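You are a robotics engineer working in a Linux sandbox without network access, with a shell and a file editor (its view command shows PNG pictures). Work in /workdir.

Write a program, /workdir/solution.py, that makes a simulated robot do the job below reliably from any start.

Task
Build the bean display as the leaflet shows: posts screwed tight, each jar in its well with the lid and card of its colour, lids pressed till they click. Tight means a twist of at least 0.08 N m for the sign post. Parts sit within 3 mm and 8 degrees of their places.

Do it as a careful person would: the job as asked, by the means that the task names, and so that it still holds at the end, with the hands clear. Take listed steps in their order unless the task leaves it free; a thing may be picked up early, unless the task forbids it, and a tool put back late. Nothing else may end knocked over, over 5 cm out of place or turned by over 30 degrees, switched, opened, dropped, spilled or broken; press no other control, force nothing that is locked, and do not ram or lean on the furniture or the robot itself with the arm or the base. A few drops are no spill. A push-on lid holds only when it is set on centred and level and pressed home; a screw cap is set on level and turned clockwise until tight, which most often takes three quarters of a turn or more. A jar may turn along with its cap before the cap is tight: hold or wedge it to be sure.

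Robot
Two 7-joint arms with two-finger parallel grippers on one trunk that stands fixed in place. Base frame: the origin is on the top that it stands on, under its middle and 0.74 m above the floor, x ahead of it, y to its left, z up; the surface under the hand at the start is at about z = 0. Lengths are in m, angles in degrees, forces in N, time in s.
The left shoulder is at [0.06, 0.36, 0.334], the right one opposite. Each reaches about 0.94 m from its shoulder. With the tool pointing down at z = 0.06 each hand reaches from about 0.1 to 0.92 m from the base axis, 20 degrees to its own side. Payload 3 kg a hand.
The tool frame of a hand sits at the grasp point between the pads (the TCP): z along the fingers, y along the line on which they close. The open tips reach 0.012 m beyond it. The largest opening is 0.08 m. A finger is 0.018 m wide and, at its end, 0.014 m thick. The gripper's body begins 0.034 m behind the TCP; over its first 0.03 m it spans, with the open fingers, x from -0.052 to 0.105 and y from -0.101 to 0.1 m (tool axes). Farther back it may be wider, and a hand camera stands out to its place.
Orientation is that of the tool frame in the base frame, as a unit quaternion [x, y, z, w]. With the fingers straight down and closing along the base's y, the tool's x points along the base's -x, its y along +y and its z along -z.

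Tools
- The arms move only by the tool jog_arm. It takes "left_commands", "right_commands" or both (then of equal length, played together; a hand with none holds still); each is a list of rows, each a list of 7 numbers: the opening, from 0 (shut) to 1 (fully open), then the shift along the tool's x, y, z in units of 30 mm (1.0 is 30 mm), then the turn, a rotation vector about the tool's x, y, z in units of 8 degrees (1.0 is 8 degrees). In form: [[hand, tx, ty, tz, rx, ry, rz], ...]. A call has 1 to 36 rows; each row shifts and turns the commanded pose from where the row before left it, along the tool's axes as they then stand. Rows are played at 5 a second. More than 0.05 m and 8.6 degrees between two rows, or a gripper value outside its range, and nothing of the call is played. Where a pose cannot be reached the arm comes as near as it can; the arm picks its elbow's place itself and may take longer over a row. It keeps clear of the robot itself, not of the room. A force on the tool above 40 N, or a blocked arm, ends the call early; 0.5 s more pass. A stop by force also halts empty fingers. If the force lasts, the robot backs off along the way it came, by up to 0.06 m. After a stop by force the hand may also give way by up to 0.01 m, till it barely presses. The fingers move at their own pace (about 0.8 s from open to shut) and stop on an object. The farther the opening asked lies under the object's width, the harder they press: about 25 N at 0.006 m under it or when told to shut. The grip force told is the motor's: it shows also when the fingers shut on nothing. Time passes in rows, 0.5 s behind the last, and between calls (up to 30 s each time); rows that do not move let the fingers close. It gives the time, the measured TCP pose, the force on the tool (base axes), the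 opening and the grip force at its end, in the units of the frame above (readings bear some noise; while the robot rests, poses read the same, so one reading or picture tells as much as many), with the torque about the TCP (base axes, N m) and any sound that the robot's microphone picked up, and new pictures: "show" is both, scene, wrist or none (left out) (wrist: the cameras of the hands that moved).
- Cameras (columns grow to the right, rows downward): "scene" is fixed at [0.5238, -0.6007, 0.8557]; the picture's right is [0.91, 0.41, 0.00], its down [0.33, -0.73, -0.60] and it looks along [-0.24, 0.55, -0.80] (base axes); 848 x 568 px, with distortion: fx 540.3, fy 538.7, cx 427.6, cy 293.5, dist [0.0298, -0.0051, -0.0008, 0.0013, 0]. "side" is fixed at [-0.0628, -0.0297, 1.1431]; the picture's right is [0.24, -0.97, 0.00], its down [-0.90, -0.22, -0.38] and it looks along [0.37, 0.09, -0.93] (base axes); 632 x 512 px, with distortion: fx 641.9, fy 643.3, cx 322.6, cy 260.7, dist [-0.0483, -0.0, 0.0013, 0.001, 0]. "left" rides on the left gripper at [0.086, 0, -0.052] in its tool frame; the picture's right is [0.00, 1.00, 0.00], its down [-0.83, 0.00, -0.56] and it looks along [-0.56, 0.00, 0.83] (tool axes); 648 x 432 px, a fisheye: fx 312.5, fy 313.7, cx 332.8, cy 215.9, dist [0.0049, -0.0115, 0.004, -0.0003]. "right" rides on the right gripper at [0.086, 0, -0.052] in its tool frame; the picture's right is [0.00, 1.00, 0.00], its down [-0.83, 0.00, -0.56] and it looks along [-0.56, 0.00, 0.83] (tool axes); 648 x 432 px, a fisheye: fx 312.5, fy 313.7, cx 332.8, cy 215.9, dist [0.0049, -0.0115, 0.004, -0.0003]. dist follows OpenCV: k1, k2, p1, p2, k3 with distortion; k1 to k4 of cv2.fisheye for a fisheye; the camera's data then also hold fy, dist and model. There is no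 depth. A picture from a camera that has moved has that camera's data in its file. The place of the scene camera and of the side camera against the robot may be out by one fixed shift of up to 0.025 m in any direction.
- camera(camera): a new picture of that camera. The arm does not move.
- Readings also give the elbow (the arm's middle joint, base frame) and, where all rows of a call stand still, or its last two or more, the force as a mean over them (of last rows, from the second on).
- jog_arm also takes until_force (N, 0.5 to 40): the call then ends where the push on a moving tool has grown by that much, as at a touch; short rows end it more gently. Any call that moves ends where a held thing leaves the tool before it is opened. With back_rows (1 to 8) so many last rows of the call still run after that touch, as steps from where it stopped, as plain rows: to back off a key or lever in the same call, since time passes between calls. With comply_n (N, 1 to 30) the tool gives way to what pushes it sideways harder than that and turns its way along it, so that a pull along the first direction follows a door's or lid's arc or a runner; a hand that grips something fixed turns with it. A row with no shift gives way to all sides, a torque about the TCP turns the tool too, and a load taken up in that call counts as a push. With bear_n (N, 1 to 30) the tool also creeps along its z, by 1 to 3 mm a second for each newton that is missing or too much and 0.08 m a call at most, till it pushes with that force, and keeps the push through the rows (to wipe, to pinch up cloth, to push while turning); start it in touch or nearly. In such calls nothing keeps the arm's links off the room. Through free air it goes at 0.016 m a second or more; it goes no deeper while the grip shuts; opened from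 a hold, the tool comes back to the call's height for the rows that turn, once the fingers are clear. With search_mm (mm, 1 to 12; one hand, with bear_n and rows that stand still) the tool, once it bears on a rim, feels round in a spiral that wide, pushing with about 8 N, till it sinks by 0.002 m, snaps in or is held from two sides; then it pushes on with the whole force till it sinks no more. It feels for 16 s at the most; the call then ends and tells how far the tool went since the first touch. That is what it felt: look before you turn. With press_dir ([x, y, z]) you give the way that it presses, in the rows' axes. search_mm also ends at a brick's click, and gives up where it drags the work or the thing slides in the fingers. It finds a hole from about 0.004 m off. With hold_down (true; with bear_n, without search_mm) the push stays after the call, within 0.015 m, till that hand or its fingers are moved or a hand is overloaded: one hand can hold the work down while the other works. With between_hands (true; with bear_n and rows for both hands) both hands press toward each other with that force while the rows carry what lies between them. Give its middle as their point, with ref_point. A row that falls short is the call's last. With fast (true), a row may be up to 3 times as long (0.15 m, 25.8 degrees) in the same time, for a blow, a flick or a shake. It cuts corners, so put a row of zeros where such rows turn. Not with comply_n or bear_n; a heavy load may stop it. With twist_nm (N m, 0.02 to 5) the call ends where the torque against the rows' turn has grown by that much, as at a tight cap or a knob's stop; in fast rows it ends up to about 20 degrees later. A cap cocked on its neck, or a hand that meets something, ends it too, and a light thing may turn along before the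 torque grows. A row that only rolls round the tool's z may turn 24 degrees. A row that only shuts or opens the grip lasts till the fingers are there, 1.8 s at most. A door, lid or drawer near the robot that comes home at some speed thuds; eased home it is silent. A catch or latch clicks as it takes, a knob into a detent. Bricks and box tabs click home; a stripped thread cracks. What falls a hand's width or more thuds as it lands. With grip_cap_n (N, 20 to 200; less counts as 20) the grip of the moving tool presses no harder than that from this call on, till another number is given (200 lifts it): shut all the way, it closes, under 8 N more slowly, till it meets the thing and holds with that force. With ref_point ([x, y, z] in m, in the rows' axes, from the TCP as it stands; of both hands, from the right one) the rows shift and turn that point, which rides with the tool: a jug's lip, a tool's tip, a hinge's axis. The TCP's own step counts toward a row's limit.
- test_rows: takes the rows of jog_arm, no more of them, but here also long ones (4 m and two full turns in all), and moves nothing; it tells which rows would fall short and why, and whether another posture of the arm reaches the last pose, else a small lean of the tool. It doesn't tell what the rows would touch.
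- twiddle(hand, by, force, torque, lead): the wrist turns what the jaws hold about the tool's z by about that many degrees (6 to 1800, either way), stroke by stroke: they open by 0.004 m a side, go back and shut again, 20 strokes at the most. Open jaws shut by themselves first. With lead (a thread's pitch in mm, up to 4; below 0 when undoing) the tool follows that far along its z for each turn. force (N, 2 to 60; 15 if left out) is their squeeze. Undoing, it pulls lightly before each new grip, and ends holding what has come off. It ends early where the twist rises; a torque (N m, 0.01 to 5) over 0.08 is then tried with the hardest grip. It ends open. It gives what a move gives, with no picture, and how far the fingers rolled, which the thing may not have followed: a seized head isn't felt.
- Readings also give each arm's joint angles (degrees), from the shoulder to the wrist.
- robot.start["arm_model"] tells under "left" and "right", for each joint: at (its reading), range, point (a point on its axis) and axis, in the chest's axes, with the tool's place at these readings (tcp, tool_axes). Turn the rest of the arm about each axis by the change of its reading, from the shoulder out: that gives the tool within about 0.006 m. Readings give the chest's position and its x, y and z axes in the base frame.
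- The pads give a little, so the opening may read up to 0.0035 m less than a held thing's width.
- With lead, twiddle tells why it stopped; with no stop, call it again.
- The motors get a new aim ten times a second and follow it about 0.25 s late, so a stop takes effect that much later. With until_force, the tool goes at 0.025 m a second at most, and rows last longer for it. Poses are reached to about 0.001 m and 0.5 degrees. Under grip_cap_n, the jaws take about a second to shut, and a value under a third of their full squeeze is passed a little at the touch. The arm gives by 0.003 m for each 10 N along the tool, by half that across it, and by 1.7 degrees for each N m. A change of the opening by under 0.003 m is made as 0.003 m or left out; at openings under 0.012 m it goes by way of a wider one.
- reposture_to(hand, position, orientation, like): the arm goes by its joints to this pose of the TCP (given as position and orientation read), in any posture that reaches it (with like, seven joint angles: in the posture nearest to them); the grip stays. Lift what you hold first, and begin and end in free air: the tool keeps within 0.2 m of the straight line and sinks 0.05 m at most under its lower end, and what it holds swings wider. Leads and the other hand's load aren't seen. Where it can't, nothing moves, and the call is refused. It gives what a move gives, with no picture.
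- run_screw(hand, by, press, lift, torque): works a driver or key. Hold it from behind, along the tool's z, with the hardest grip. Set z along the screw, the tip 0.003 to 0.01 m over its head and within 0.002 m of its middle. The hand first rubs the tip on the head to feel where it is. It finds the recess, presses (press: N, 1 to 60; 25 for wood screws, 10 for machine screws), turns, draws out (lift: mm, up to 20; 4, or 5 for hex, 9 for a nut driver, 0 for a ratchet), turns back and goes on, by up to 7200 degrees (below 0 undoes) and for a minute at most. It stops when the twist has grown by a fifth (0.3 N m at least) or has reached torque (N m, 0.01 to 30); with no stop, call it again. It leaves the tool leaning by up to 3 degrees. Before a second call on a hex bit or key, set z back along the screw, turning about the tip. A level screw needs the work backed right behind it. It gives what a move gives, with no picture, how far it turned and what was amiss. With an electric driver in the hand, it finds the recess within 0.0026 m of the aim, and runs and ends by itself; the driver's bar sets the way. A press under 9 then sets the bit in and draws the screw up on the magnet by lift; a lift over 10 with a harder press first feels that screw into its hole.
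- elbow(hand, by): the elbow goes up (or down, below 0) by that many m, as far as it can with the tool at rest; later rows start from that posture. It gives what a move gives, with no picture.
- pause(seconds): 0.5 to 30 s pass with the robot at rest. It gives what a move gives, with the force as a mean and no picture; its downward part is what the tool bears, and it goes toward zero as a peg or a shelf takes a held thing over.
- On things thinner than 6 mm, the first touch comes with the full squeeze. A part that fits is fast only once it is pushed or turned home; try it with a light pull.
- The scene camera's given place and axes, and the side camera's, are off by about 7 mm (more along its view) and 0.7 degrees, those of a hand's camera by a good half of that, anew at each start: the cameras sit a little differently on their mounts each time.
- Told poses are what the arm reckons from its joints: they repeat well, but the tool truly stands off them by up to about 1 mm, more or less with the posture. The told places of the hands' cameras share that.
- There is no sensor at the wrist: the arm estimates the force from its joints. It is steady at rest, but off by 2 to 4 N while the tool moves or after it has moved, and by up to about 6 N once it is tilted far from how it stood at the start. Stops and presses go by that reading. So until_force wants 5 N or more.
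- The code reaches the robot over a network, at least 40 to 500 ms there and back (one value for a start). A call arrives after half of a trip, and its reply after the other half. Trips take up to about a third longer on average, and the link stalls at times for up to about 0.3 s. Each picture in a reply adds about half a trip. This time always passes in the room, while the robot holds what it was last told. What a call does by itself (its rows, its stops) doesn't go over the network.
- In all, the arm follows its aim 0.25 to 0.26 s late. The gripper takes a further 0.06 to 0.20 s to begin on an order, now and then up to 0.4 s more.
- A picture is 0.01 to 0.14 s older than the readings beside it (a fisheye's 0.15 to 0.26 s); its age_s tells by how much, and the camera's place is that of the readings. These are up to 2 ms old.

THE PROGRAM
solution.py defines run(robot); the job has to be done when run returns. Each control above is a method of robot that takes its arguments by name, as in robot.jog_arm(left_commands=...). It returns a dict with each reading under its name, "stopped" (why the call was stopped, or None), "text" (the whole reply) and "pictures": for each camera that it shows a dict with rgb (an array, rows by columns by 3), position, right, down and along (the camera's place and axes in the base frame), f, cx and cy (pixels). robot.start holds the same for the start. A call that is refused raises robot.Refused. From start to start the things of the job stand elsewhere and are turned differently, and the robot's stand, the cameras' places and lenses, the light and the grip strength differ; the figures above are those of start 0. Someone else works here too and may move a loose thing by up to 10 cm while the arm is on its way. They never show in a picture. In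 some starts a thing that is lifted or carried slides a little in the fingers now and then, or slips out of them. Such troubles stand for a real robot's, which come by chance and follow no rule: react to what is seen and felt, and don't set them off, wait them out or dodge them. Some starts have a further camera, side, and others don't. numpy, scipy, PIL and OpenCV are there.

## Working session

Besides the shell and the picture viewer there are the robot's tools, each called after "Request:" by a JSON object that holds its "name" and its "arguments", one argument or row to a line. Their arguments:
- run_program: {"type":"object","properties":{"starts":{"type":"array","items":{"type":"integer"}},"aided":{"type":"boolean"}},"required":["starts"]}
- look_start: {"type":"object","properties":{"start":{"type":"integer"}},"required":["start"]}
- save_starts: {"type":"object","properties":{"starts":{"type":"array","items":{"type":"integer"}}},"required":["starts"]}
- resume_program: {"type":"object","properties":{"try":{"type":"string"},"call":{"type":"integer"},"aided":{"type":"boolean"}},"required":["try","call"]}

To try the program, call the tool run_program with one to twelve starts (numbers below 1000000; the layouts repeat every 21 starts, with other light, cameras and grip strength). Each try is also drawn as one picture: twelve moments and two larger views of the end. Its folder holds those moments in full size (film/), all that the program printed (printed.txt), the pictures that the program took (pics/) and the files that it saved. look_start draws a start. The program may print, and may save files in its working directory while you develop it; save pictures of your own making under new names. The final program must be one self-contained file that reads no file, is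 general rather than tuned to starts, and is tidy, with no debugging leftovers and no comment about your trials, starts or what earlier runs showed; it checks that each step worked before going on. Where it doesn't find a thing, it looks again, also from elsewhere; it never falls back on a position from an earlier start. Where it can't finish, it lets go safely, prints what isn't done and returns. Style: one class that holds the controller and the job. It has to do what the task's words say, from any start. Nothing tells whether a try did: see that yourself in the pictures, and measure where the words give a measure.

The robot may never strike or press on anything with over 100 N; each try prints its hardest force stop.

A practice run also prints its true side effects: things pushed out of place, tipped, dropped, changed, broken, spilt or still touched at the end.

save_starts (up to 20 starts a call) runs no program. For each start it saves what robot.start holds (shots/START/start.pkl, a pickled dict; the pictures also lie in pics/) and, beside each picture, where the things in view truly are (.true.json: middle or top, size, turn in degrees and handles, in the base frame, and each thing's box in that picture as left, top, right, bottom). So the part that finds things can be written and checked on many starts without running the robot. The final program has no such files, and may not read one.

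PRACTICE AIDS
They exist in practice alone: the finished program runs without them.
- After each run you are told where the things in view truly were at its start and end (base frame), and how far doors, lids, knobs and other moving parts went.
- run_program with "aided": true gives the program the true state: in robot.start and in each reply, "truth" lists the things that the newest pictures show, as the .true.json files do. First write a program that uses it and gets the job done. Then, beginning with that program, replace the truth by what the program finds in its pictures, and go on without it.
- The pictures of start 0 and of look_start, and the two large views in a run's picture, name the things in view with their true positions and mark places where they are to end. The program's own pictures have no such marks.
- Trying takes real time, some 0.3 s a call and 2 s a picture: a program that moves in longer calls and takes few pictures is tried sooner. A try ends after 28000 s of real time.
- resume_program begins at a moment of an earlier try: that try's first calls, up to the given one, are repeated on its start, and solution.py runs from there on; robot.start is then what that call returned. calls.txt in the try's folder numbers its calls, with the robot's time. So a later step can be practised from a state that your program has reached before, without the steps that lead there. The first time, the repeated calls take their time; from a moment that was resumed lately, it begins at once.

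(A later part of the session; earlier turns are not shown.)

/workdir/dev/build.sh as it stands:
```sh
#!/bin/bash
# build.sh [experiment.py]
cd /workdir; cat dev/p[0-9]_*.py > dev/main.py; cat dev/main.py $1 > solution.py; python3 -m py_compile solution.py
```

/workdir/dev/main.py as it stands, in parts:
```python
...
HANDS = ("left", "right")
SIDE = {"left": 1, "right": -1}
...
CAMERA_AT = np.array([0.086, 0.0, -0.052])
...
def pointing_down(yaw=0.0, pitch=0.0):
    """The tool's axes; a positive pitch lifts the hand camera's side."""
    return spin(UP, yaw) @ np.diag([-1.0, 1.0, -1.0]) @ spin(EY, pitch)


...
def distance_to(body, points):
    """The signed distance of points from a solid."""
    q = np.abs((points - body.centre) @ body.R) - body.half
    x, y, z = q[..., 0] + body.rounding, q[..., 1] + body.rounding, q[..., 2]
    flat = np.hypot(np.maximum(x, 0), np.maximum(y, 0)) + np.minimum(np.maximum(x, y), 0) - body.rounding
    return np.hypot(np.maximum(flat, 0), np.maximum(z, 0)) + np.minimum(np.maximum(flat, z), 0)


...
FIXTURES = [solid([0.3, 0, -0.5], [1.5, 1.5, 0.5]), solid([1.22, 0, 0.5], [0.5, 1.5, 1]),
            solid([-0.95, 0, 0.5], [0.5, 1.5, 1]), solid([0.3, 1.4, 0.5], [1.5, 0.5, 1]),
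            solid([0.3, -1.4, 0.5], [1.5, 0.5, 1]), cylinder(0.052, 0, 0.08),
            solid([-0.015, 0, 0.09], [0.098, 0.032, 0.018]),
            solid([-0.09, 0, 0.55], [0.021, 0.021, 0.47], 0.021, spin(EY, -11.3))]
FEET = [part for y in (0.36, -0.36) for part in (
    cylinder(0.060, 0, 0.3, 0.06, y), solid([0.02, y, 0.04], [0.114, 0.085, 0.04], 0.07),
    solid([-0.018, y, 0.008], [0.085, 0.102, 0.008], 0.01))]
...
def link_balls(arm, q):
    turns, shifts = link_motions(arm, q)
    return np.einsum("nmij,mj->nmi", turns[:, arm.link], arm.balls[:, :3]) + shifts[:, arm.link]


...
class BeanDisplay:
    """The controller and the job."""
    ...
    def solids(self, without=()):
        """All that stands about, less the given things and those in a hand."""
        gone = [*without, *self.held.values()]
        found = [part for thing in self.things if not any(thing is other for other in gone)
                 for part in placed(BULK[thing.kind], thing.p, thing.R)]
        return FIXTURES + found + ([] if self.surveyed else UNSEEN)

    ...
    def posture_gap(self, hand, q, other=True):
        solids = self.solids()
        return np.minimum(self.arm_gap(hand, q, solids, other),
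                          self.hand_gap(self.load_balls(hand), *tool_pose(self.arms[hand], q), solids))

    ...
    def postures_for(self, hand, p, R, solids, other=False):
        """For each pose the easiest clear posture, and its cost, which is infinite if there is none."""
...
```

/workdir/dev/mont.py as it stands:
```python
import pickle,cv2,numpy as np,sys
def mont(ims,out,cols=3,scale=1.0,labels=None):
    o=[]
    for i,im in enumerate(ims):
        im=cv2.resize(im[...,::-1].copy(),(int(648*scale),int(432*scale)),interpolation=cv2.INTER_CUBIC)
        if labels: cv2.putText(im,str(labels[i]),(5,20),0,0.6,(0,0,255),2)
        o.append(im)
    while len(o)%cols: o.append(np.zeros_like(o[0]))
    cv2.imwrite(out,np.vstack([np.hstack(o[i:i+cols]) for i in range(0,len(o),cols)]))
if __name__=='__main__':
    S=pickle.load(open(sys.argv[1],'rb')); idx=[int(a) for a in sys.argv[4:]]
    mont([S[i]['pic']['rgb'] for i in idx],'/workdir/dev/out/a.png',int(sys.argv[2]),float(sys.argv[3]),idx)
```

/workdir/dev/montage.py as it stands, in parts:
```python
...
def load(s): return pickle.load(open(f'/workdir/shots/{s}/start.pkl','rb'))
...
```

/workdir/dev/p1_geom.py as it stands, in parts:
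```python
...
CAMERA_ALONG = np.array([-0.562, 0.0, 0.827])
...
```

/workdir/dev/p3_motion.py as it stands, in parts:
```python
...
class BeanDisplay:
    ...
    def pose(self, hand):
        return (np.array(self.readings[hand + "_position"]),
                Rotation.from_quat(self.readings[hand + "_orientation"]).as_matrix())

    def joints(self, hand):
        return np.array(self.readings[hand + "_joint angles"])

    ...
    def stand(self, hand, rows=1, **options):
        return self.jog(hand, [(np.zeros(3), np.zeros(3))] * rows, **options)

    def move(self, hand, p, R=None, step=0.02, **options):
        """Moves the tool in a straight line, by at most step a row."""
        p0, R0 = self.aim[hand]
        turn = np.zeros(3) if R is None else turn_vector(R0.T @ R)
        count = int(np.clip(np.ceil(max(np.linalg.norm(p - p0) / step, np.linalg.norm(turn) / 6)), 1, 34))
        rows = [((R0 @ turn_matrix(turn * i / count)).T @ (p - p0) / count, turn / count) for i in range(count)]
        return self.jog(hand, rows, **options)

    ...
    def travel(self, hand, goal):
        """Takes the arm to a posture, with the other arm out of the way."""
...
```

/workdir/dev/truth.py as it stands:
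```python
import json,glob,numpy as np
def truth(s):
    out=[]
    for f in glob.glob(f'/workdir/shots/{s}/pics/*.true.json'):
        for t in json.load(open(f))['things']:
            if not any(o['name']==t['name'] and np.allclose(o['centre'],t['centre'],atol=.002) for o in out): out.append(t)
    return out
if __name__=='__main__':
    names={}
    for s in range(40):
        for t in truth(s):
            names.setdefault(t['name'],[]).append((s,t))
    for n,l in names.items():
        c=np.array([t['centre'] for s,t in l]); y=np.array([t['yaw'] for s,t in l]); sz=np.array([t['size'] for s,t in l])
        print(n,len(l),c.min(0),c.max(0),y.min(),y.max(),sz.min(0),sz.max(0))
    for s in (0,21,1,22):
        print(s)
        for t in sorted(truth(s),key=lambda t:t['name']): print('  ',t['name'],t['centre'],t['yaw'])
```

```bash
cd /workdir && cat dev/calib1.py dev/calib2.py; ls start0/pics shots/0 shots/0/pics; python3 -c "
import json;d=json.load(open('shots/0/pics/000_scene.true.json'));print(json.dumps(d)[:3000])"
```

```text
import sys;sys.path.insert(0,'/workdir/dev')
from cam import *
from scipy.optimize import least_squares
from scipy.ndimage import gaussian_filter1d
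from truth import truth
G0=dict(L=.185,xb=.064,xf=-.064,hx=.044,hr=.0035,wx=.004,wp=.084,wr=.0265,sx=-.0465,sl=.029,sw=.0025,H=.027)
def model(g):
    P=[];N=[];K=[]
    def circle(cx,cy,r,n,k):
        a=np.arange(n)*2*np.pi/n
        for c,s in zip(np.cos(a),np.sin(a)): P.append([cx+r*c,cy+r*s,0]);N.append([c,s,0]);K.append(k)
    for i in(-1.5,-.5,.5,1.5):
        circle(g['wx'],i*g['wp'],g['wr'],36,0)
        for s in(-1,1):
            for t in np.linspace(-.024,.024,7): P.append([g['sx']+s*g['sw'],i*g['wp']+t,0]);N.append([s,0,0]);K.append(1)
            P.append([g['sx'],i*g['wp']+s*g['sl'],0]);N.append([0,s,0]);K.append(1)
    for s in(-1,1):
        circle(g['hx'],s*.165,g['hr'],10,2)
        for t in np.linspace(-.052,.052,12): P.append([t,s*g['L'],0]);N.append([0,s,0]);K.append(3)
        for t in np.linspace(-.17,.17,30): P.append([g['xb'] if s>0 else g['xf'],t,0]);N.append([s,0,0]);K.append(3)
    return np.array(P),np.array(N,float),np.array(K)
def selfmask(uv):
    u=np.abs(uv[:,0]-333);v=uv[:,1]
    return (v>4)&(u<300)&(np.hypot(u,v-216)<318)&~((v>285)&(u>95)&(u<175+(v-285)*.9))&(v<425-u*u/1500)
def match(v,pos,R,g,reach):
    P,N,K=model(g);uv=v.project(P,pos,R)
    T=np.cross(N,[0,0,1.]);t=v.project(P+T*1e-4,pos,R)-uv;t/=np.linalg.norm(t,axis=1)[:,None]
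    n=np.c_[t[:,1],-t[:,0]];n*=np.sign(np.sum(n*(v.project(P+N*1e-4,pos,R)-uv),1))[:,None]
    wall=-np.sum(n*(v.project(P-[0,0,.012],pos,R)-uv),1)
    s=np.arange(-reach-2,reach+2.01,.5)
    im=v.rgb.astype(np.float32);prof=0
    for o in(-1,0,1):
        q=(uv[:,None]+s[None,:,None]*n[:,None]+o*t[:,None]*np.where(K==2,.3,1)[:,None,None]).astype(np.float32)
        prof=prof+cv2.remap(im,q[...,0],q[...,1],cv2.INTER_LINEAR)/3
    d=gaussian_filter1d(prof,1.4,axis=1,order=1)*2
    lum=d.mean(2);chroma=-(d[...,0]-d[...,2])
    sc=np.where((K<3)[:,None],lum,np.where((wall<-1.5)[:,None],-lum,chroma))
    w=sc*np.exp(-.5*(s/reach)**2);w[:,:4]=0;w[:,-4:]=0
    i=w.argmax(1).clip(1,len(s)-2);r=np.arange(len(i));a,b,c=sc[r,i-1],sc[r,i],sc[r,i+1]
    off=s[i]+.5*np.clip(.5*(a-c)/np.minimum(a-2*b+c,-1e-6),-1,1)
    ok=selfmask(uv)&(b>4)&((K!=0)|(wall>2))&((K!=1)|(np.abs(wall)>3))&((K!=3)|(np.abs(wall)>1.5))
    return ok,uv+off[:,None]*n,n
def pose(x,pos,R): return pos+x[:3],Rot.from_rotvec(x[3:6]).as_matrix()@R
def pnp(v,pos,R,g,sched=(12,8,4,2.5,2)):
    P=model(g)[0]
    for reach in sched:
        ok,m,n=match(v,pos,R,g,reach)
        f=lambda x:np.sum((v.project(P[ok],*pose(x,pos,R))-m[ok])*n[ok],1)
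        r=least_squares(f,np.zeros(6),loss='cauchy',f_scale=reach/6,x_scale=[1e-3]*3+[3e-3]*3)
        pos,R=pose(r.x,pos,R)
    return pos,R,ok,m,n,f(r.x)
def coarse(v):
    res=.002;im=v.ortho([.27,0,.027],[1,0,0],[0,1,0],.4,.9,res).astype(float)
    wood=((im[...,0]-im[...,2])/(im.sum(2)+20)>.1)&((im[...,0]-im[...,1])>(im[...,1]-im[...,2])*.9)
    wood=cv2.morphologyEx(wood.astype(np.uint8),cv2.MORPH_CLOSE,np.ones((3,3)));wood=cv2.morphologyEx(wood,cv2.MORPH_OPEN,np.ones((7,7)))
    c=max(cv2.findContours(wood,0,2)[0],key=cv2.contourArea);(cx,cy),(w,h),a=cv2.minAreaRect(c)
    if w>h:a-=90
    return np.array([.27+(cx-100)*res,(cy-225)*res,.027]),np.radians(a)
if __name__=='__main__':
    D=[]
    for st in(0,13,18):
        S=pickle.load(open(f'/workdir/runs/004_start{st}/shots.pkl','rb'))
        b,a=coarse(View(S[8]['pic']));Rb=Rot.from_euler('z',a).as_matrix();print(st,b,np.degrees(a))
        for s in S[:18]:
            v=View(s['pic']);pos,R,ok,m,n,r=pnp(v,Rb.T@(v.pos-b),Rb.T@v.R,G0)
            D.append(dict(st=st,s=s,v=v,pos=pos,R=R,b=b,a=a))
    g=dict(G0);keys=[k for k in g if k not in('H','hx')]
    for it in range(4):
        for d in D: d['pos'],d['R'],d['ok'],d['m'],d['n'],d['r']=pnp(d['v'],d['pos'],d['R'],g,(2,))
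        # Schur: project out per-view pose
        A=0;B=0
        for d in D:
            ok=d['ok'];f=lambda x,gg:np.sum((d['v'].project(model(gg)[0][ok],*pose(x,d['pos'],d['R']))-d['m'][ok])*d['n'][ok],1)
            r=f(np.zeros(6),g);w=1/np.sqrt(1+(r/.35)**2)
            Jp=np.array([(f(e*1e-5,g)-r)/1e-5 for e in np.eye(6)]).T*w[:,None]
            Jg=np.array([(f(np.zeros(6),{**g,k:g[k]+1e-5})-r)/1e-5 for k in keys]).T*w[:,None]
            Jg-=Jp@np.linalg.lstsq(Jp,Jg,rcond=None)[0];A=A+Jg.T@Jg;B=B+Jg.T@(r*w)
        dx=-np.linalg.solve(A,B)
        for k,x in zip(keys,dx): g[k]+=x
        print({k:round(x*1000,2) for k,x in g.items()},np.median(np.abs(np.concatenate([d['r'] for d in D]))))
    print([(int(d['ok'].sum()),round(float(np.median(np.abs(d['r']))),2)) for d in D])
    pickle.dump(D,open('/workdir/dev/out/pnp.pkl','wb'))
import sys;sys.path.insert(0,'/workdir/dev')
from cam import *
from scipy.optimize import least_squares
np.set_printoptions(precision=2,suppress=True,linewidth=200)
D=pickle.load(open('/workdir/dev/out/pnp.pkl','rb'))
for st in(0,13,18):
  for h in('right','left'):
    V=[d for d in D if d['st']==st and d['s']['cam']==h]
    def res(x):
        out=[]
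        Rb=Rot.from_euler('z',x[9]).as_matrix()
        for d in V:
            v=d['v'];p=v.pos+v.R@x[:3];R=v.R@Rot.from_rotvec(x[3:6]).as_matrix()
            out.append(np.r_[(p-(x[6:9]+Rb@d['pos']))*1000,np.degrees(Rot.from_matrix(R@(Rb@d['R']).T).as_rotvec())])
        return np.array(out)
    r=least_squares(lambda x:(res(x)*[1,1,1,5,5,5]).ravel(),np.r_[np.zeros(6),V[0]['b'],0],x_scale=1e-3)
    x=r.x;print(st,h,'he',x[:3]*1000,np.degrees(x[3:6]),'base',x[6:9]*1000,np.degrees(x[9]).round(2),'rms',np.sqrt((res(x)**2).mean(0)))
    if st==0:print(res(x))
    # told camera in tool frame
    if st==0:
      for d in V[:3]:
        rd=d['s']['read'];p=np.array(rd[h+'_position']);R=Rot.from_quat(rd[h+'_orientation']).as_matrix();v=d['v']
        print('   told',R.T@(v.pos-p)*1000,Rot.from_matrix(R.T@v.R).as_euler('YXZ',degrees=True))
shots/0:
pics
start.pkl

shots/0/pics:
000_left.json
000_left.png
000_left.true.json
000_right.json
000_right.png
000_right.true.json
000_scene.json
000_scene.png
000_scene.true.json
000_side.json
000_side.png
000_side.true.json

start0/pics:
000_left.json
000_left.png
000_right.json
000_right.png
000_scene.json
000_scene.png
000_side.json
000_side.png
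{"time_s": 0.0, "things": [{"name": "house blend jar", "centre": [0.485, 0.402, 0.031], "size": [0.051, 0.051, 0.062], "yaw": -29.0, "tilt": 0, "foot_top_z": [0.0, 0.062], "box": [587, 171, 616, 206]}, {"name": "house blend card", "centre": [0.324, -0.301, 0.028], "size": [0.056, 0.004, 0.046], "yaw": -81.0, "tilt": 0, "foot_top_z": [0.005, 0.051], "box": [396, 411, 409, 453]}, {"name": "highland coffee jar", "centre": [0.268, 0.289, 0.031], "size": [0.051, 0.051, 0.062], "yaw": -107.0, "tilt": 0, "foot_top_z": [0.0, 0.062], "box": [480, 176, 506, 212]}, {"name": "highland coffee card", "centre": [0.312, -0.222, 0.028], "size": [0.056, 0.004, 0.046], "yaw": -81.0, "tilt": 0, "foot_top_z": [0.005, 0.051], "box": [410, 369, 422, 408]}, {"name": "filter coffee jar", "centre": [0.125, 0.231, 0.031], "size": [0.051, 0.051, 0.062], "yaw": 135.0, "tilt": 0, "foot_top_z": [0.0, 0.062], "box": [413, 175, 436, 209]}, {"name": "filter coffee card", "centre": [0.379, -0.293, 0.028], "size": [0.056, 0.004, 0.046], "yaw": -81.0, "tilt": 0, "foot_top_z": [0.005, 0.051], "box": [430, 420, 442, 462]}, {"name": "valley coffee jar", "centre": [0.26, 0.372, 0.031], "size": [0.051, 0.051, 0.062], "yaw": 139.0, "tilt": 0, "foot_top_z": [0.0, 0.062], "box": [490, 153, 514, 184]}, {"name": "valley coffee card", "centre": [0.367, -0.214, 0.028], "size": [0.056, 0.004, 0.046], "yaw": -81.0, "tilt": 0, "foot_top_z": [0.005, 0.051], "box": [442, 377, 453, 416]}, {"name": "brass finial", "centre": [0.446, -0.16, 0.013], "size": [0.02, 0.02, 0.026], "yaw": 174.0, "tilt": 0, "foot_top_z": [0.0, 0.026], "box": [496, 386, 508, 401]}, {"name": "brass finial", "centre": [0.038, 0.186, 0.013], "size": [0.02, 0.02, 0.026], "yaw": 157.0, "tilt": 0, "foot_top_z": [0.0, 0.026], "box": [376, 195, 386, 208]}, {"name":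 "header sign", "centre": [0.368, 0.029, 0.023], "size": [0.36, 0.018, 0.045], "yaw": -93.0, "tilt": 0, "foot_top_z": [0.0, 0.045], "box": [453, 226, 534, 375]}, {"name": "jar lid", "centre": [0.185, -0.341, 0.008], "size": [0.052, 0.052, 0.015], "yaw": 98.0, "tilt": 0, "foot_top_z": [0.0, 0.015], "box": [301, 411, 334, 444]}, {"name": "jar lid", "centre": [0.552, 0.317, 0.008], "size": [0.052, 0.052, 0.015], "yaw": 25.0, "tilt": 0, "foot_top_z": [0.0, 0.015], "box": [607, 219, 632, 240]}, {"name": "jar lid", "centre": [0.505, -0.338, 0.008], "size": [0.052, 0.052, 0.015], "yaw": -21.0, "tilt": 0, "foot_top_z": [0.0, 0.015], "box": [482, 486, 518, 525]}, {"name": "jar lid", "centre": [0.448, -0.092, 0.008], "size": [0.052, 0.052, 0.015], "yaw": -93.0, "tilt": 0, "foot_top_z": [0.0, 0.015], "box": [500, 349, 530, 378]}, {"name": "sign post", "centre": [0.381, 0.325, 0.09], "size": [0.018, 0.018, 0.163], "yaw": -82.0, "tilt": 0, "foot_top_z": [0.008, 0.171], "box": [542, 145, 560, 197]}]}
```

View /workdir/start0/pics/000_scene.png

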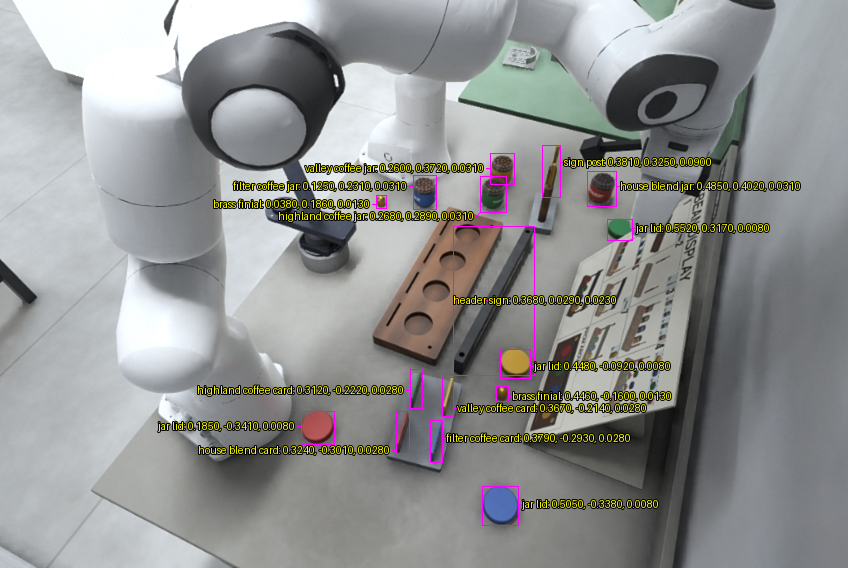

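```bash
cd /workdir && python3 - <<'E'
import pickle,numpy as np
for s in range(0,40,3):
    d=pickle.load(open(f'shots/{s}/start.pkl','rb'))
    print(s,d['left_position'],d['right_position'],d['left_orientation'],d['right_orientation'],list(d['pictures']))
p=d['pictures']['right'];print({k:v for k,v in p.items() if k!='rgb'})
print(list(d))
S=pickle.load(open('runs/006_start0/shots.pkl','rb'));print({k:v for k,v in S[1]['pic'].items() if k!='rgb'});print(S[1]['read']['text'][:1500])
E
cat runs/006_start0/calls.txt | head -20; ls runs/006_start0 runs/006_start0/pics | head -30
```

```text
0 [0.3172, 0.4732, 0.3347] [0.5589, 0.0324, 0.3279] [-0.001, 1.0, 0.0, 0.0] [0.0, 1.0, -0.001, -0.001] ['scene', 'right', 'left', 'side']
3 [0.5233, 0.1987, 0.2587] [0.5732, -0.3601, 0.2587] [0.0, 1.0, 0.0, 0.0] [-0.001, 1.0, 0.0, 0.0] ['scene', 'right', 'left', 'side']
6 [0.5212, 0.2179, 0.3088] [0.5523, -0.2178, 0.3485] [0.0, 1.0, 0.0, 0.0] [-0.001, 1.0, 0.0, 0.0] ['scene', 'right', 'left', 'side']
9 [0.5542, 0.3798, 0.262] [0.552, -0.0449, 0.323] [0.0, 1.0, 0.0, 0.0] [0.0, 1.0, 0.0, 0.0] ['scene', 'right', 'left', 'side']
12 [0.568, 0.0502, 0.2541] [0.486, -0.4311, 0.3316] [0.0, 1.0, 0.0, 0.0] [0.0, 1.0, 0.0, 0.0] ['scene', 'right', 'left', 'side']
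15 [0.3792, 0.5802, 0.2793] [0.6229, 0.0455, 0.2686] [0.0, 1.0, 0.001, 0.0] [-0.001, 1.0, 0.0, 0.0] ['scene', 'right', 'left', 'side']
18 [0.508, 0.3887, 0.2475] [0.5995, -0.0909, 0.2932] [0.0, 1.0, 0.0, 0.0] [0.001, 1.0, 0.0, 0.0] ['scene', 'right', 'left', 'side']
21 [0.4675, 0.4819, 0.319] [0.5344, 0.0937, 0.3468] [-0.001, 1.0, -0.001, -0.001] [-0.001, 1.0, 0.0, 0.0] ['scene', 'right', 'left', 'side']
24 [0.4711, 0.2035, 0.3496] [0.5731, -0.3601, 0.2409] [0.0, 1.0, 0.0, 0.0] [0.001, 1.0, 0.0, 0.0] ['scene', 'right', 'left', 'side']
27 [0.5359, 0.2741, 0.2852] [0.5708, -0.2841, 0.337] [0.0, 1.0, 0.0, 0.0] [0.0, 1.0, 0.0, 0.0] ['scene', 'right', 'left', 'side']
30 [0.5051, 0.3879, 0.2692] [0.5852, -0.1202, 0.2914] [0.0, 1.0, 0.0, 0.0] [0.0, 1.0, 0.0, 0.0] ['scene', 'right', 'left', 'side']
33 [0.5538, 0.0803, 0.2655] [0.4784, -0.3648, 0.2455] [-0.001, 1.0, 0.0, 0.0] [-0.001, 1.0, 0.0, -0.001] ['scene', 'right', 'left', 'side']
36 [0.4249, 0.5075, 0.3541] [0.599, 0.1095, 0.294] [-0.001, 1.0, 0.0, 0.0] [0.0, 1.0, 0.0, 0.0] ['scene', 'right', 'left', 'side']
39 [0.4892, 0.3527, 0.2627] [0.5793, -0.1948, 0.3078] [0.0, 1.0, 0.0, 0.0] [0.0, 1.0, 0.0, 0.0] ['scene', 'right', 'left', 'side']
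{'position': array([ 0.4922, -0.194 ,  0.3599]), 'right': array([-6.e-04,  1.e+00, -0.e+00]), 'down': array([8.269e-01, 4.000e-04, 5.624e-01]), 'along': array([ 5.624e-01,  3.000e-04, -8.269e-01]), 'f': 312.5, 'cx': 332.8, 'cy': 215.9, 'fy': 313.7, 'dist': array([ 0.0049, -0.0115,  0.004 , -0.0003]), 'model': 'fisheye', 'age_s': 0.234}
['stopped', 'text', 'clock', 'left_position', 'left_orientation', 'left_contact_force', 'left_moment', 'left_width', 'left_grasp_force', 'left_joint angles', 'left_elbow', 'right_position', 'right_orientation', 'right_contact_force', 'right_moment', 'right_width', 'right_grasp_force', 'right_joint angles', 'right_elbow', 'chest position', 'chest axes', 'pictures', 'arm_model']
{'position': array([0.3999, 0.4024, 0.3525]), 'right': array([-2.8e-03,  1.0e+00,  8.0e-04]), 'down': array([0.8259, 0.0019, 0.5637]), 'along': array([ 0.5637,  0.0023, -0.826 ]), 'f': 312.5, 'cx': 332.8, 'cy': 215.9, 'fy': 313.7, 'dist': array([ 0.0049, -0.0115,  0.004 , -0.0003]), 'model': 'fisheye', 'age_s': 0.212}
clock: 17.1
left_position: [0.4855, 0.4033, 0.301]
left_orientation: [-0.002, 1.0, 0.0, 0.0]
left_contact_force: [1.3, -0.5, -2.5]
left_moment: [-0.01, 0.14, 0.07]
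left_width: 0.0507
left_grasp_force: 24.9
left_joint angles: [19.5, -20.4, -24.4, 143.3, -10.0, 55.8, 2.3]
left_elbow: [0.034, 0.4052, 0.6561]
right_position: [0.3998, -0.2999, 0.3498]
right_orientation: [0.002, 1.0, -0.001, 0.003]
right_contact_force: [-0.4, -1.9, 2.0]
right_moment: [0.25, -0.14, 0.08]
right_width: 0.08
right_grasp_force: 0.0
right_joint angles: [9.1, -37.9, 0.9, 151.4, 0.5, 66.1, 9.8]
right_elbow: [-0.068, -0.3791, 0.6341]
left joints allow a turn about the tool's z of: [250.0, -120.0]
chest position: [-0.0, 0.0001, 0.3342]
chest axes: [[1.0, 0.0, 0.0], [0.0, 1.0, 0.0], [0.0, 0.0, 1.0]]
1 2.3 s reposture_to
2 4.0 s reposture_to
3 5.8 s reposture_to
4 7.6 s jog_arm
5 9.2 s jog_arm
6 10.4 s pause
7 10.5 s camera
8 11.8 s jog_arm
9 13.8 s jog_arm
10 17.1 s jog_arm
11 18.2 s pause
12 18.3 s camera
13 20.6 s jog_arm
14 23.9 s jog_arm
15 25.1 s pause
16 25.2 s camera
17 26.7 s jog_arm
18 27.9 s pause
19 28.0 s camera
20 29.5 s jog_arm
runs/006_start0:
calls.txt
film
film.png
log.txt
pics
printed.txt
shots.pkl
solution.py

runs/006_start0/pics:
000_left.json
000_left.png
000_right.json
000_right.png
000_scene.json
000_scene.png
000_side.json
000_side.png
008_left.json
008_left.png
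015_left.json
015_left.png
020_right.json
020_right.png
023_right.json
023_right.png
036_left.json
036_left.png
042_left.json
```

```bash
cd /workdir && cat > dev/cover.py <<'E'
import sys;sys.path.insert(0,'/workdir/dev')
from main import *
import pickle
from truth import truth
np.set_printoptions(precision=2,suppress=True,linewidth=200)
st=pickle.load(open('shots/0/start.pkl','rb'))
b=BeanDisplay(Record(start=st))
VIEWS=[(0.36,0.42,0.42,0,34),(0.42,0.12,0.40,0,10),(0.20,0.14,0.36,0,34),(0.24,0.56,0.36,-30,34),(0.47,0.44,0.36,0,20)]
cams=[]
for hand in HANDS:
    s=SIDE[hand]
    for x,y,z,yaw,pitch in VIEWS:
        R=pointing_down(s*yaw,pitch);p=np.array([x,s*y,z])-R@CAMERA_AT
        q,c=b.postures_for(hand,p[None],R[None],b.solids())
        print(hand,p,q[0].round(),c,b.posture_gap(hand,q,False))
        Rc=R@np.array([[0,1,0],[-.827,0,-.562],[-.562,0,.827]]).T
        cams.append((hand,np.array([x,s*y,z]),Rc,q[0]))
def seen(P):
    out=[]
    for hand,c,Rc,q in cams:
        v=(P-c)@Rc;r=np.hypot(v[0],v[1]);t=np.arctan2(r,v[2]);uv=v[:2]/r*t*312.5+[333,216]
        u=abs(uv[0]-333);w=uv[1]
        ok=(w>10)&(u<290)&(np.hypot(u,w-216)<300)&~((w>275)&(u>85)&(u<185+(w-285)*.9))&(w<415-u*u/1500)
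        L=c+np.linspace(0.05,0.97,60)[:,None]*(P-c)
        hit=min(distance_to(s,L).min() for s in FEET+FIXTURES[5:])<0.01
        B=link_balls(b.arms[hand],q[None])[0];hit|=(np.linalg.norm(L[:,None]-B,axis=-1)-b.arms[hand].balls[:,3]).min()<0
        out.append(ok and not hit and np.linalg.norm(P-c)<0.55)
    return out
for s in range(21):
    T=truth(s);n=[sum(seen(np.array(t['centre']))) for t in T]
    print(s,len(T),n,[(t['name'],t['centre']) for t,k in zip(T,n) if k<2])
E
python3 dev/cover.py
```

```text
left [0.4  0.42 0.33] [ -6. -13.  -1. 131.  -4.  95.  -6.] [0.] [0.05]
left [0.5  0.12 0.33] [ 26.  -3.   2. 121.   5.  72.  25.] [0.] [0.05]
left [0.24 0.14 0.27] [ 31. -25.   6. 153.  22.  82.  27.] [0.04] [0.05]
left [0.28 0.54 0.27] [-43. -34.  20. 160. -18.  72. -49.] [0.06] [0.05]
left [0.53 0.44 0.28] [ -7.   3.  -1. 120.  -3.  77.  -7.] [0.] [0.03]
right [ 0.4  -0.42  0.33] [ -7. -13.  -1. 131.  -4.  95.  -6.] [0.] [0.05]
right [ 0.5  -0.12  0.33] [ 26.  -3.   2. 121.   5.  72.  25.] [0.] [0.05]
right [ 0.24 -0.14  0.27] [ 31. -25.   6. 153.  22.  82.  27.] [0.04] [0.05]
right [ 0.28 -0.54  0.27] [-43. -34.  20. 160. -18.  72. -49.] [0.06] [0.05]
right [ 0.53 -0.44  0.28] [ -8.   3.  -1. 120.  -3.  77.  -7.] [0.] [0.03]
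0 16 [np.int64(3), np.int64(3), np.int64(3), np.int64(4), np.int64(4), np.int64(3), np.int64(2), np.int64(6), np.int64(5), np.int64(2), np.int64(2), np.int64(3), np.int64(3), np.int64(3), np.int64(5), np.int64(3)] []
1 16 [np.int64(5), np.int64(5), np.int64(2), np.int64(3), np.int64(2), np.int64(4), np.int64(3), np.int64(4), np.int64(4), np.int64(2), np.int64(5), np.int64(2), np.int64(4), np.int64(3), np.int64(5), np.int64(3)] []
2 16 [np.int64(3), np.int64(3), np.int64(2), np.int64(2), np.int64(5), np.int64(5), np.int64(2), np.int64(4), np.int64(4), np.int64(4), np.int64(5), np.int64(3), np.int64(5), np.int64(4), np.int64(3), np.int64(3)] []
3 16 [np.int64(5), np.int64(3), np.int64(4), np.int64(4), np.int64(2), np.int64(4), np.int64(1), np.int64(4), np.int64(2), np.int64(1), np.int64(5), np.int64(3), np.int64(4), np.int64(3), np.int64(3), np.int64(3)] [('valley coffee jar', [0.008, 0.099, 0.031]), ('brass finial', [0.281, 0.349, 0.013])]
4 16 [np.int64(4), np.int64(3), np.int64(2), np.int64(3), np.int64(4), np.int64(4), np.int64(3), np.int64(5), np.int64(4), np.int64(2), np.int64(6), np.int64(2), np.int64(4), np.int64(4), np.int64(5), np.int64(4)] []
5 16 [np.int64(2), np.int64(4), np.int64(3), np.int64(4), np.int64(5), np.int64(5), np.int64(2), np.int64(4), np.int64(4), np.int64(2), np.int64(5), np.int64(2), np.int64(2), np.int64(4), np.int64(2), np.int64(5)] []
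6 16 [np.int64(3), np.int64(3), np.int64(4), np.int64(4), np.int64(4), np.int64(4), np.int64(3), np.int64(4), np.int64(2), np.int64(3), np.int64(5), np.int64(3), np.int64(5), np.int64(3), np.int64(3), np.int64(6)] []
7 16 [np.int64(4), np.int64(5), np.int64(3), np.int64(4), np.int64(3), np.int64(4), np.int64(3), np.int64(4), np.int64(3), np.int64(3), np.int64(5), np.int64(3), np.int64(5), np.int64(2), np.int64(3), np.int64(4)] []
8 16 [np.int64(3), np.int64(4), np.int64(4), np.int64(3), np.int64(2), np.int64(4), np.int64(4), np.int64(3), np.int64(5), np.int64(5), np.int64(2), np.int64(2), np.int64(4), np.int64(2), np.int64(5), np.int64(4)] []
9 16 [np.int64(2), np.int64(2), np.int64(1), np.int64(1), np.int64(3), np.int64(3), np.int64(4), np.int64(3), np.int64(2), np.int64(4), np.int64(0), np.int64(3), np.int64(5), np.int64(3), np.int64(3), np.int64(4)] [('highland coffee jar', [0.011, 0.098, 0.031]), ('highland coffee card', [0.275, -0.312, 0.028]), ('header sign', [0.318, -0.002, 0.023])]
10 16 [np.int64(1), np.int64(3), np.int64(2), np.int64(1), np.int64(2), np.int64(4), np.int64(3), np.int64(3), np.int64(3), np.int64(2), np.int64(5), np.int64(3), np.int64(3), np.int64(3), np.int64(4), np.int64(3)] [('house blend jar', [0.302, 0.3, 0.031]), ('highland coffee card', [0.306, -0.32, 0.028])]
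11 16 [np.int64(2), np.int64(2), np.int64(3), np.int64(4), np.int64(3), np.int64(5), np.int64(3), np.int64(6), np.int64(5), np.int64(4), np.int64(5), np.int64(3), np.int64(5), np.int64(3), np.int64(2), np.int64(5)] []
12 16 [np.int64(4), np.int64(4), np.int64(4), np.int64(3), np.int64(3), np.int64(5), np.int64(4), np.int64(4), np.int64(2), np.int64(3), np.int64(5), np.int64(3), np.int64(4), np.int64(3), np.int64(5), np.int64(3)] []
13 16 [np.int64(3), np.int64(2), np.int64(2), np.int64(3), np.int64(3), np.int64(3), np.int64(4), np.int64(4), np.int64(3), np.int64(4), np.int64(2), np.int64(3), np.int64(5), np.int64(2), np.int64(3), np.int64(3)] []
14 16 [np.int64(3), np.int64(3), np.int64(3), np.int64(2), np.int64(2), np.int64(3), np.int64(4), np.int64(4), np.int64(6), np.int64(4), np.int64(5), np.int64(3), np.int64(5), np.int64(2), np.int64(4), np.int64(3)] []
15 16 [np.int64(4), np.int64(5), np.int64(3), np.int64(4), np.int64(2), np.int64(6), np.int64(3), np.int64(5), np.int64(3), np.int64(4), np.int64(5), np.int64(4), np.int64(4), np.int64(3), np.int64(5), np.int64(3)] []
16 16 [np.int64(4), np.int64(5), np.int64(2), np.int64(4), np.int64(3), np.int64(4), np.int64(2), np.int64(4), np.int64(5), np.int64(5), np.int64(5), np.int64(3), np.int64(3), np.int64(2), np.int64(2), np.int64(3)] []
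17 16 [np.int64(2), np.int64(2), np.int64(2), np.int64(3), np.int64(2), np.int64(2), np.int64(4), np.int64(3), np.int64(5), np.int64(2), np.int64(2), np.int64(3), np.int64(5), np.int64(4), np.int64(4), np.int64(3)] []
18 16 [np.int64(4), np.int64(5), np.int64(3), np.int64(3), np.int64(4), np.int64(4), np.int64(2), np.int64(4), np.int64(5), np.int64(3), np.int64(5), np.int64(4), np.int64(5), np.int64(2), np.int64(5), np.int64(1)] [('sign post', [0.277, 0.234, 0.09])]
19 16 [np.int64(3), np.int64(3), np.int64(5), np.int64(3), np.int64(3), np.int64(3), np.int64(2), np.int64(5), np.int64(4), np.int64(4), np.int64(4), np.int64(4), np.int64(2), np.int64(3), np.int64(4), np.int64(3)] []
20 16 [np.int64(4), np.int64(2), np.int64(3), np.int64(3), np.int64(4), np.int64(2), np.int64(2), np.int64(3), np.int64(5), np.int64(5), np.int64(2), np.int64(2), np.int64(5), np.int64(3), np.int64(5), np.int64(3)] []
```

```bash
cd /workdir && python3 dev/mont.py runs/006_start0/shots.pkl 3 0.85 0 1 4 5 13 14 17 18 9
```

```text
(no output)
```

View /workdir/dev/out/a.png

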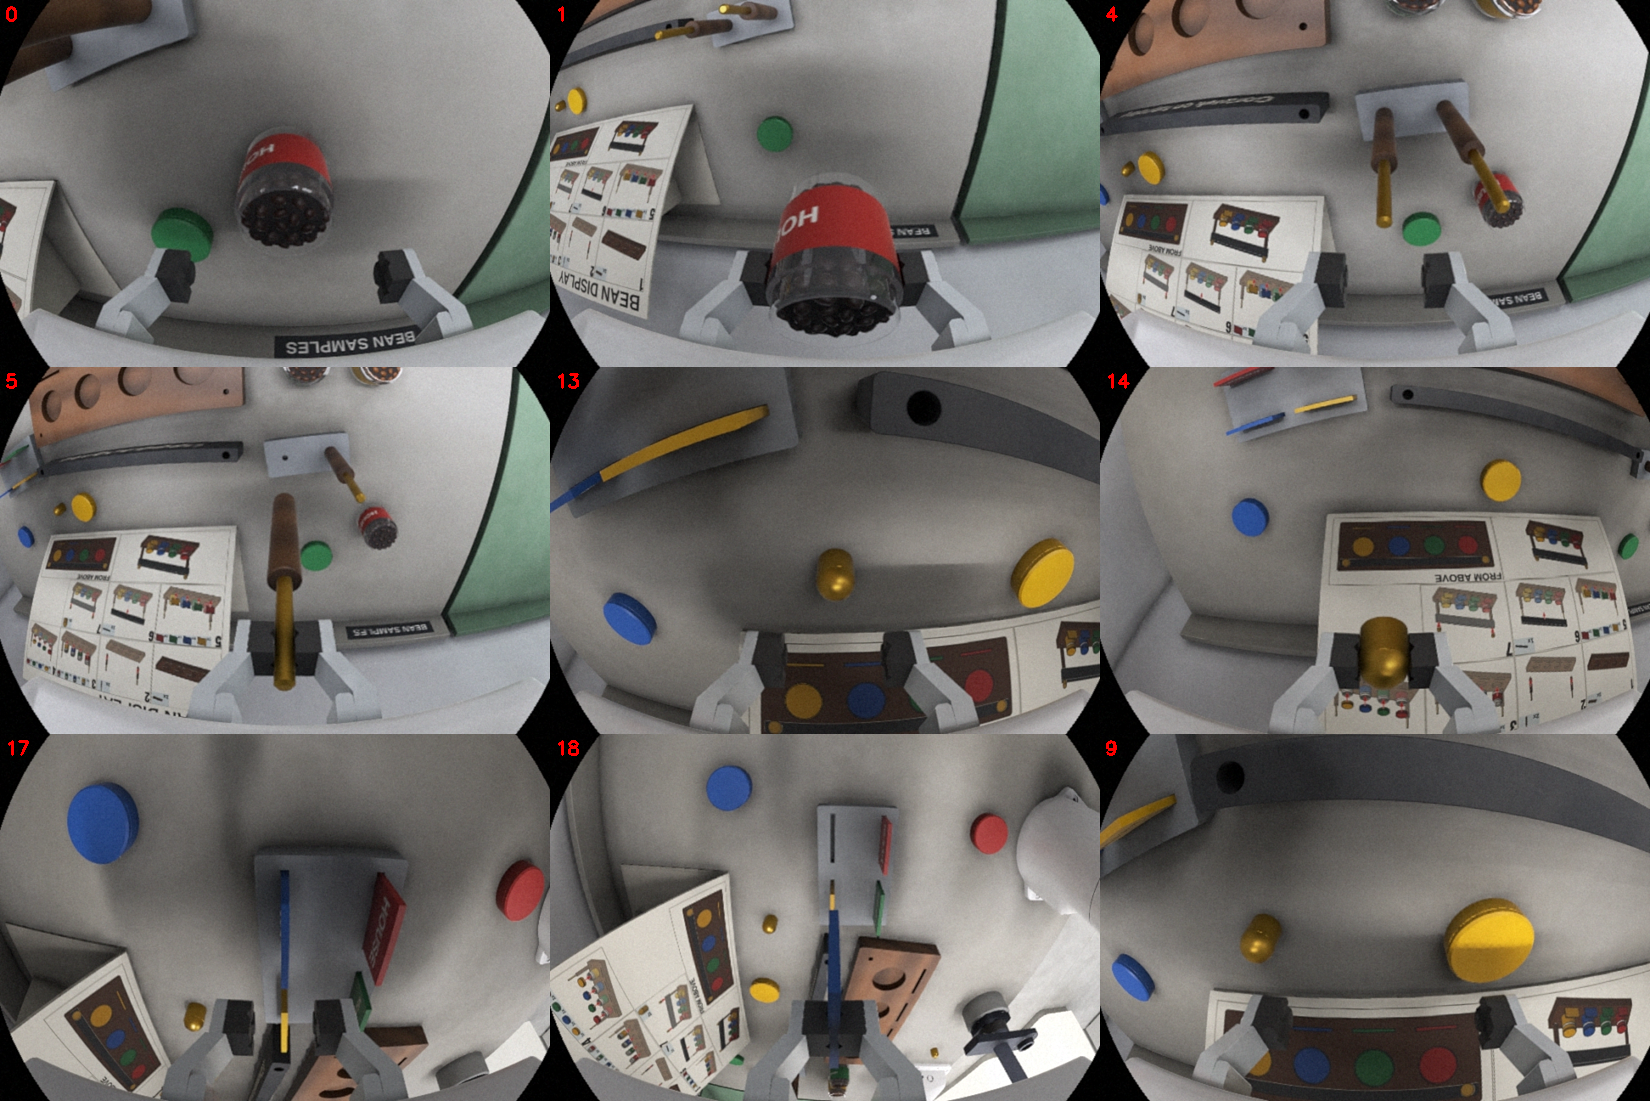

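```bash
cd /workdir && cat > dev/e_survey.py <<'E'


import pickle, sys, traceback
sys.path.insert(0,'/workdir/dev')
VIEWS=[(0.36,0.42,0.42,0,34),(0.42,0.12,0.40,0,10),(0.26,0.0,0.42,0,34),(0.18,0.14,0.34,0,34),(0.24,0.56,0.36,-30,34),(0.47,0.44,0.36,0,20)]
def ortho(pic,z):
    R=np.array([pic['right'],pic['down'],pic['along']]).T
    a=np.arange(200)*.002+.07;b=np.arange(450)*.002-.45
    P=np.stack(np.broadcast_arrays(a[None],b[:,None],z),-1)
    q=(P-pic['position'])@R;r=np.hypot(q[...,0],q[...,1])+1e-9;t=np.arctan2(r,q[...,2])
    uv=(q[...,:2]*(t/r)[...,None]*312.5+[332.8,215.9]).astype(np.float32)
    return cv2.remap(pic['rgb'],uv[...,0],uv[...,1],1).astype(float)
def coarse(pic):
    im=ortho(pic,.028)
    wood=((im[...,0]-im[...,2])/(im.sum(2)+20)>.1)&((im[...,0]-im[...,1])>(im[...,1]-im[...,2])*.9)
    wood=cv2.morphologyEx(wood.astype(np.uint8),cv2.MORPH_CLOSE,np.ones((3,3)));wood=cv2.morphologyEx(wood,cv2.MORPH_OPEN,np.ones((7,7)))
    c=max(cv2.findContours(wood,0,2)[0],key=cv2.contourArea);(cx,cy),(w,h),a=cv2.minAreaRect(c)
    return np.array([.07+cx*.002,cy*.002-.45,.028])
def run(robot):
    out=sys.stdout;sys.stdout=open('log.txt','w')
    b=BeanDisplay(robot);shots=[]
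    def look(hand,cam,R,tag):
        p=cam-R@CAMERA_AT
        q,c=b.postures_for(hand,p[None],R[None],b.solids())
        if not np.isfinite(c[0]): print('no posture',hand,tag);return
        b.travel(hand,q[0])
        r=b.stand(hand,2,show='wrist')
        shots.append(dict(tag=tag,cam=hand,pic=r['pictures'][hand],read={k:v for k,v in r.items() if k not in('pictures','truth')},truth=r.get('truth')))
        print(hand,tag,r['clock'],np.round((b.pose(hand)[0]-p)*1000,1),np.round(b.joints(hand)-q[0],1))
    try:
        for hand in HANDS:
            p,R=b.aim[hand];b.move(hand,np.array([min(p[0],.5),p[1],max(p[2],.33)]),step=.04)
        base=None
        for hand in ('right','left'):
            s=SIDE[hand]
            for i,(x,y,z,yaw,pitch) in enumerate(VIEWS):
                if i==3:
                    base=coarse(shots[-1]['pic']);print('base',base)
                    for yaw2,pitch2 in((0,0),(-s*60,8),(-s*120,12),(s*50,10)):
                        R=pointing_down(yaw2,pitch2);along=R@CAMERA_ALONG
                        look(hand,base+along*(0.27/along[2]),R,f'cal {yaw2} {pitch2}')
                look(hand,np.array([x,s*y,z]),pointing_down(s*yaw,pitch),f'survey {i}')
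    except Exception:
        traceback.print_exc(file=out)
    pickle.dump(shots,open('shots.pkl','wb'));sys.stdout.flush();sys.stdout=out
    print(len(shots),b.readings['clock'])
E
dev/build.sh dev/e_survey.py
```

```text
(no output)
```

Request:
{"name": "run_program", "arguments": {
  "starts": [0,15],
  "aided": true
}}

```text
start 0: the program ran to its end; ended at 87 s after 51 calls; force stops 0; side effects: none; picture: runs/007_start0/film.png
truly, at the start (base frame, m): house blend jar middle [0.485, 0.402, 0.031], turned -29.0 degrees; house blend card middle [0.324, -0.301, 0.028], turned -81.0 degrees; highland coffee jar middle [0.268, 0.289, 0.031], turned -107.0 degrees; highland coffee card middle [0.312, -0.222, 0.028], turned -81.0 degrees; filter coffee jar middle [0.125, 0.231, 0.031], turned 135.0 degrees; filter coffee card middle [0.379, -0.293, 0.028], turned -81.0 degrees; valley coffee jar middle [0.26, 0.372, 0.031], turned 139.0 degrees; valley coffee card middle [0.367, -0.214, 0.028], turned -81.0 degrees; brass finial middle [0.446, -0.16, 0.013], turned 174.0 degrees; brass finial middle [0.038, 0.186, 0.013], turned 157.0 degrees; header sign middle [0.368, 0.029, 0.023], turned -93.0 degrees; jar lid middle [0.185, -0.341, 0.008], turned 98.0 degrees; jar lid middle [0.552, 0.317, 0.008], turned 25.0 degrees; jar lid middle [0.505, -0.338, 0.008], turned -21.0 degrees; jar lid middle [0.448, -0.092, 0.008], turned -93.0 degrees; sign post middle [0.381, 0.325, 0.09], turned -82.0 degrees
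truly, at the end (base frame, m): house blend jar middle [0.485, 0.402, 0.031], turned -29.0 degrees; house blend card middle [0.324, -0.301, 0.028], turned -81.0 degrees; highland coffee jar middle [0.268, 0.289, 0.031], turned -107.0 degrees; highland coffee card middle [0.312, -0.222, 0.028], turned -81.0 degrees; filter coffee jar middle [0.125, 0.231, 0.031], turned 135.0 degrees; filter coffee card middle [0.379, -0.293, 0.028], turned -81.0 degrees; valley coffee jar middle [0.26, 0.372, 0.031], turned 139.0 degrees; valley coffee card middle [0.367, -0.214, 0.028], turned -81.0 degrees; brass finial middle [0.446, -0.16, 0.013], turned 174.0 degrees; brass finial middle [0.038, 0.186, 0.013], turned 157.0 degrees; header sign middle [0.368, 0.029, 0.023], turned -93.0 degrees; jar lid middle [0.185, -0.341, 0.008], turned 98.0 degrees; jar lid middle [0.552, 0.317, 0.008], turned 25.0 degrees; jar lid middle [0.505, -0.338, 0.008], turned -21.0 degrees; jar lid middle [0.448, -0.092, 0.008], turned -93.0 degrees; sign post middle [0.381, 0.325, 0.09], turned -82.0 degrees
20 87.0

start 15: the program ran to its end; ended at 114 s after 58 calls; force stops 0; side effects: none; picture: runs/007_start15/film.png
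truly, at the start (base frame, m): house blend jar middle [0.072, 0.206, 0.031], turned 126.0 degrees; house blend card middle [0.315, -0.192, 0.028], turned -93.0 degrees; highland coffee jar middle [0.198, 0.549, 0.031], turned -61.0 degrees; highland coffee card middle [0.32, -0.112, 0.028], turned -93.0 degrees; filter coffee jar middle [0.311, 0.567, 0.031], turned -155.0 degrees; filter coffee card middle [0.371, -0.195, 0.028], turned -93.0 degrees; valley coffee jar middle [0.291, 0.432, 0.031], turned 19.0 degrees; valley coffee card middle [0.376, -0.115, 0.028], turned -93.0 degrees; brass finial middle [0.525, 0.46, 0.013], turned -102.0 degrees; brass finial middle [0.476, 0.084, 0.013], turned -21.0 degrees; header sign middle [0.349, 0.128, 0.023], turned -91.0 degrees; jar lid middle [0.164, -0.163, 0.008], turned -153.0 degrees; jar lid middle [0.462, 0.21, 0.008], turned 119.0 degrees; jar lid middle [0.251, -0.235, 0.008], turned 7.0 degrees; jar lid middle [0.452, -0.108, 0.008], turned -111.0 degrees; sign post middle [0.421, 0.407, 0.09], turned -58.0 degrees
truly, at the end (base frame, m): house blend jar middle [0.072, 0.206, 0.031], turned 126.0 degrees; house blend card middle [0.315, -0.192, 0.028], turned -93.0 degrees; highland coffee jar middle [0.198, 0.549, 0.031], turned -61.0 degrees; highland coffee card middle [0.32, -0.112, 0.028], turned -93.0 degrees; filter coffee jar middle [0.311, 0.567, 0.031], turned -155.0 degrees; filter coffee card middle [0.371, -0.195, 0.028], turned -93.0 degrees; valley coffee jar middle [0.291, 0.432, 0.031], turned 19.0 degrees; valley coffee card middle [0.376, -0.115, 0.028], turned -93.0 degrees; brass finial middle [0.525, 0.46, 0.013], turned -102.0 degrees; brass finial middle [0.476, 0.084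, 0.013], turned -21.0 degrees; header sign middle [0.349, 0.128, 0.023], turned -91.0 degrees; jar lid middle [0.164, -0.163, 0.008], turned -153.0 degrees; jar lid middle [0.462, 0.21, 0.008], turned 119.0 degrees; jar lid middle [0.251, -0.235, 0.008], turned 7.0 degrees; jar lid middle [0.452, -0.108, 0.008], turned -111.0 degrees; sign post middle [0.421, 0.407, 0.09], turned -58.0 degrees
20 113.1
```

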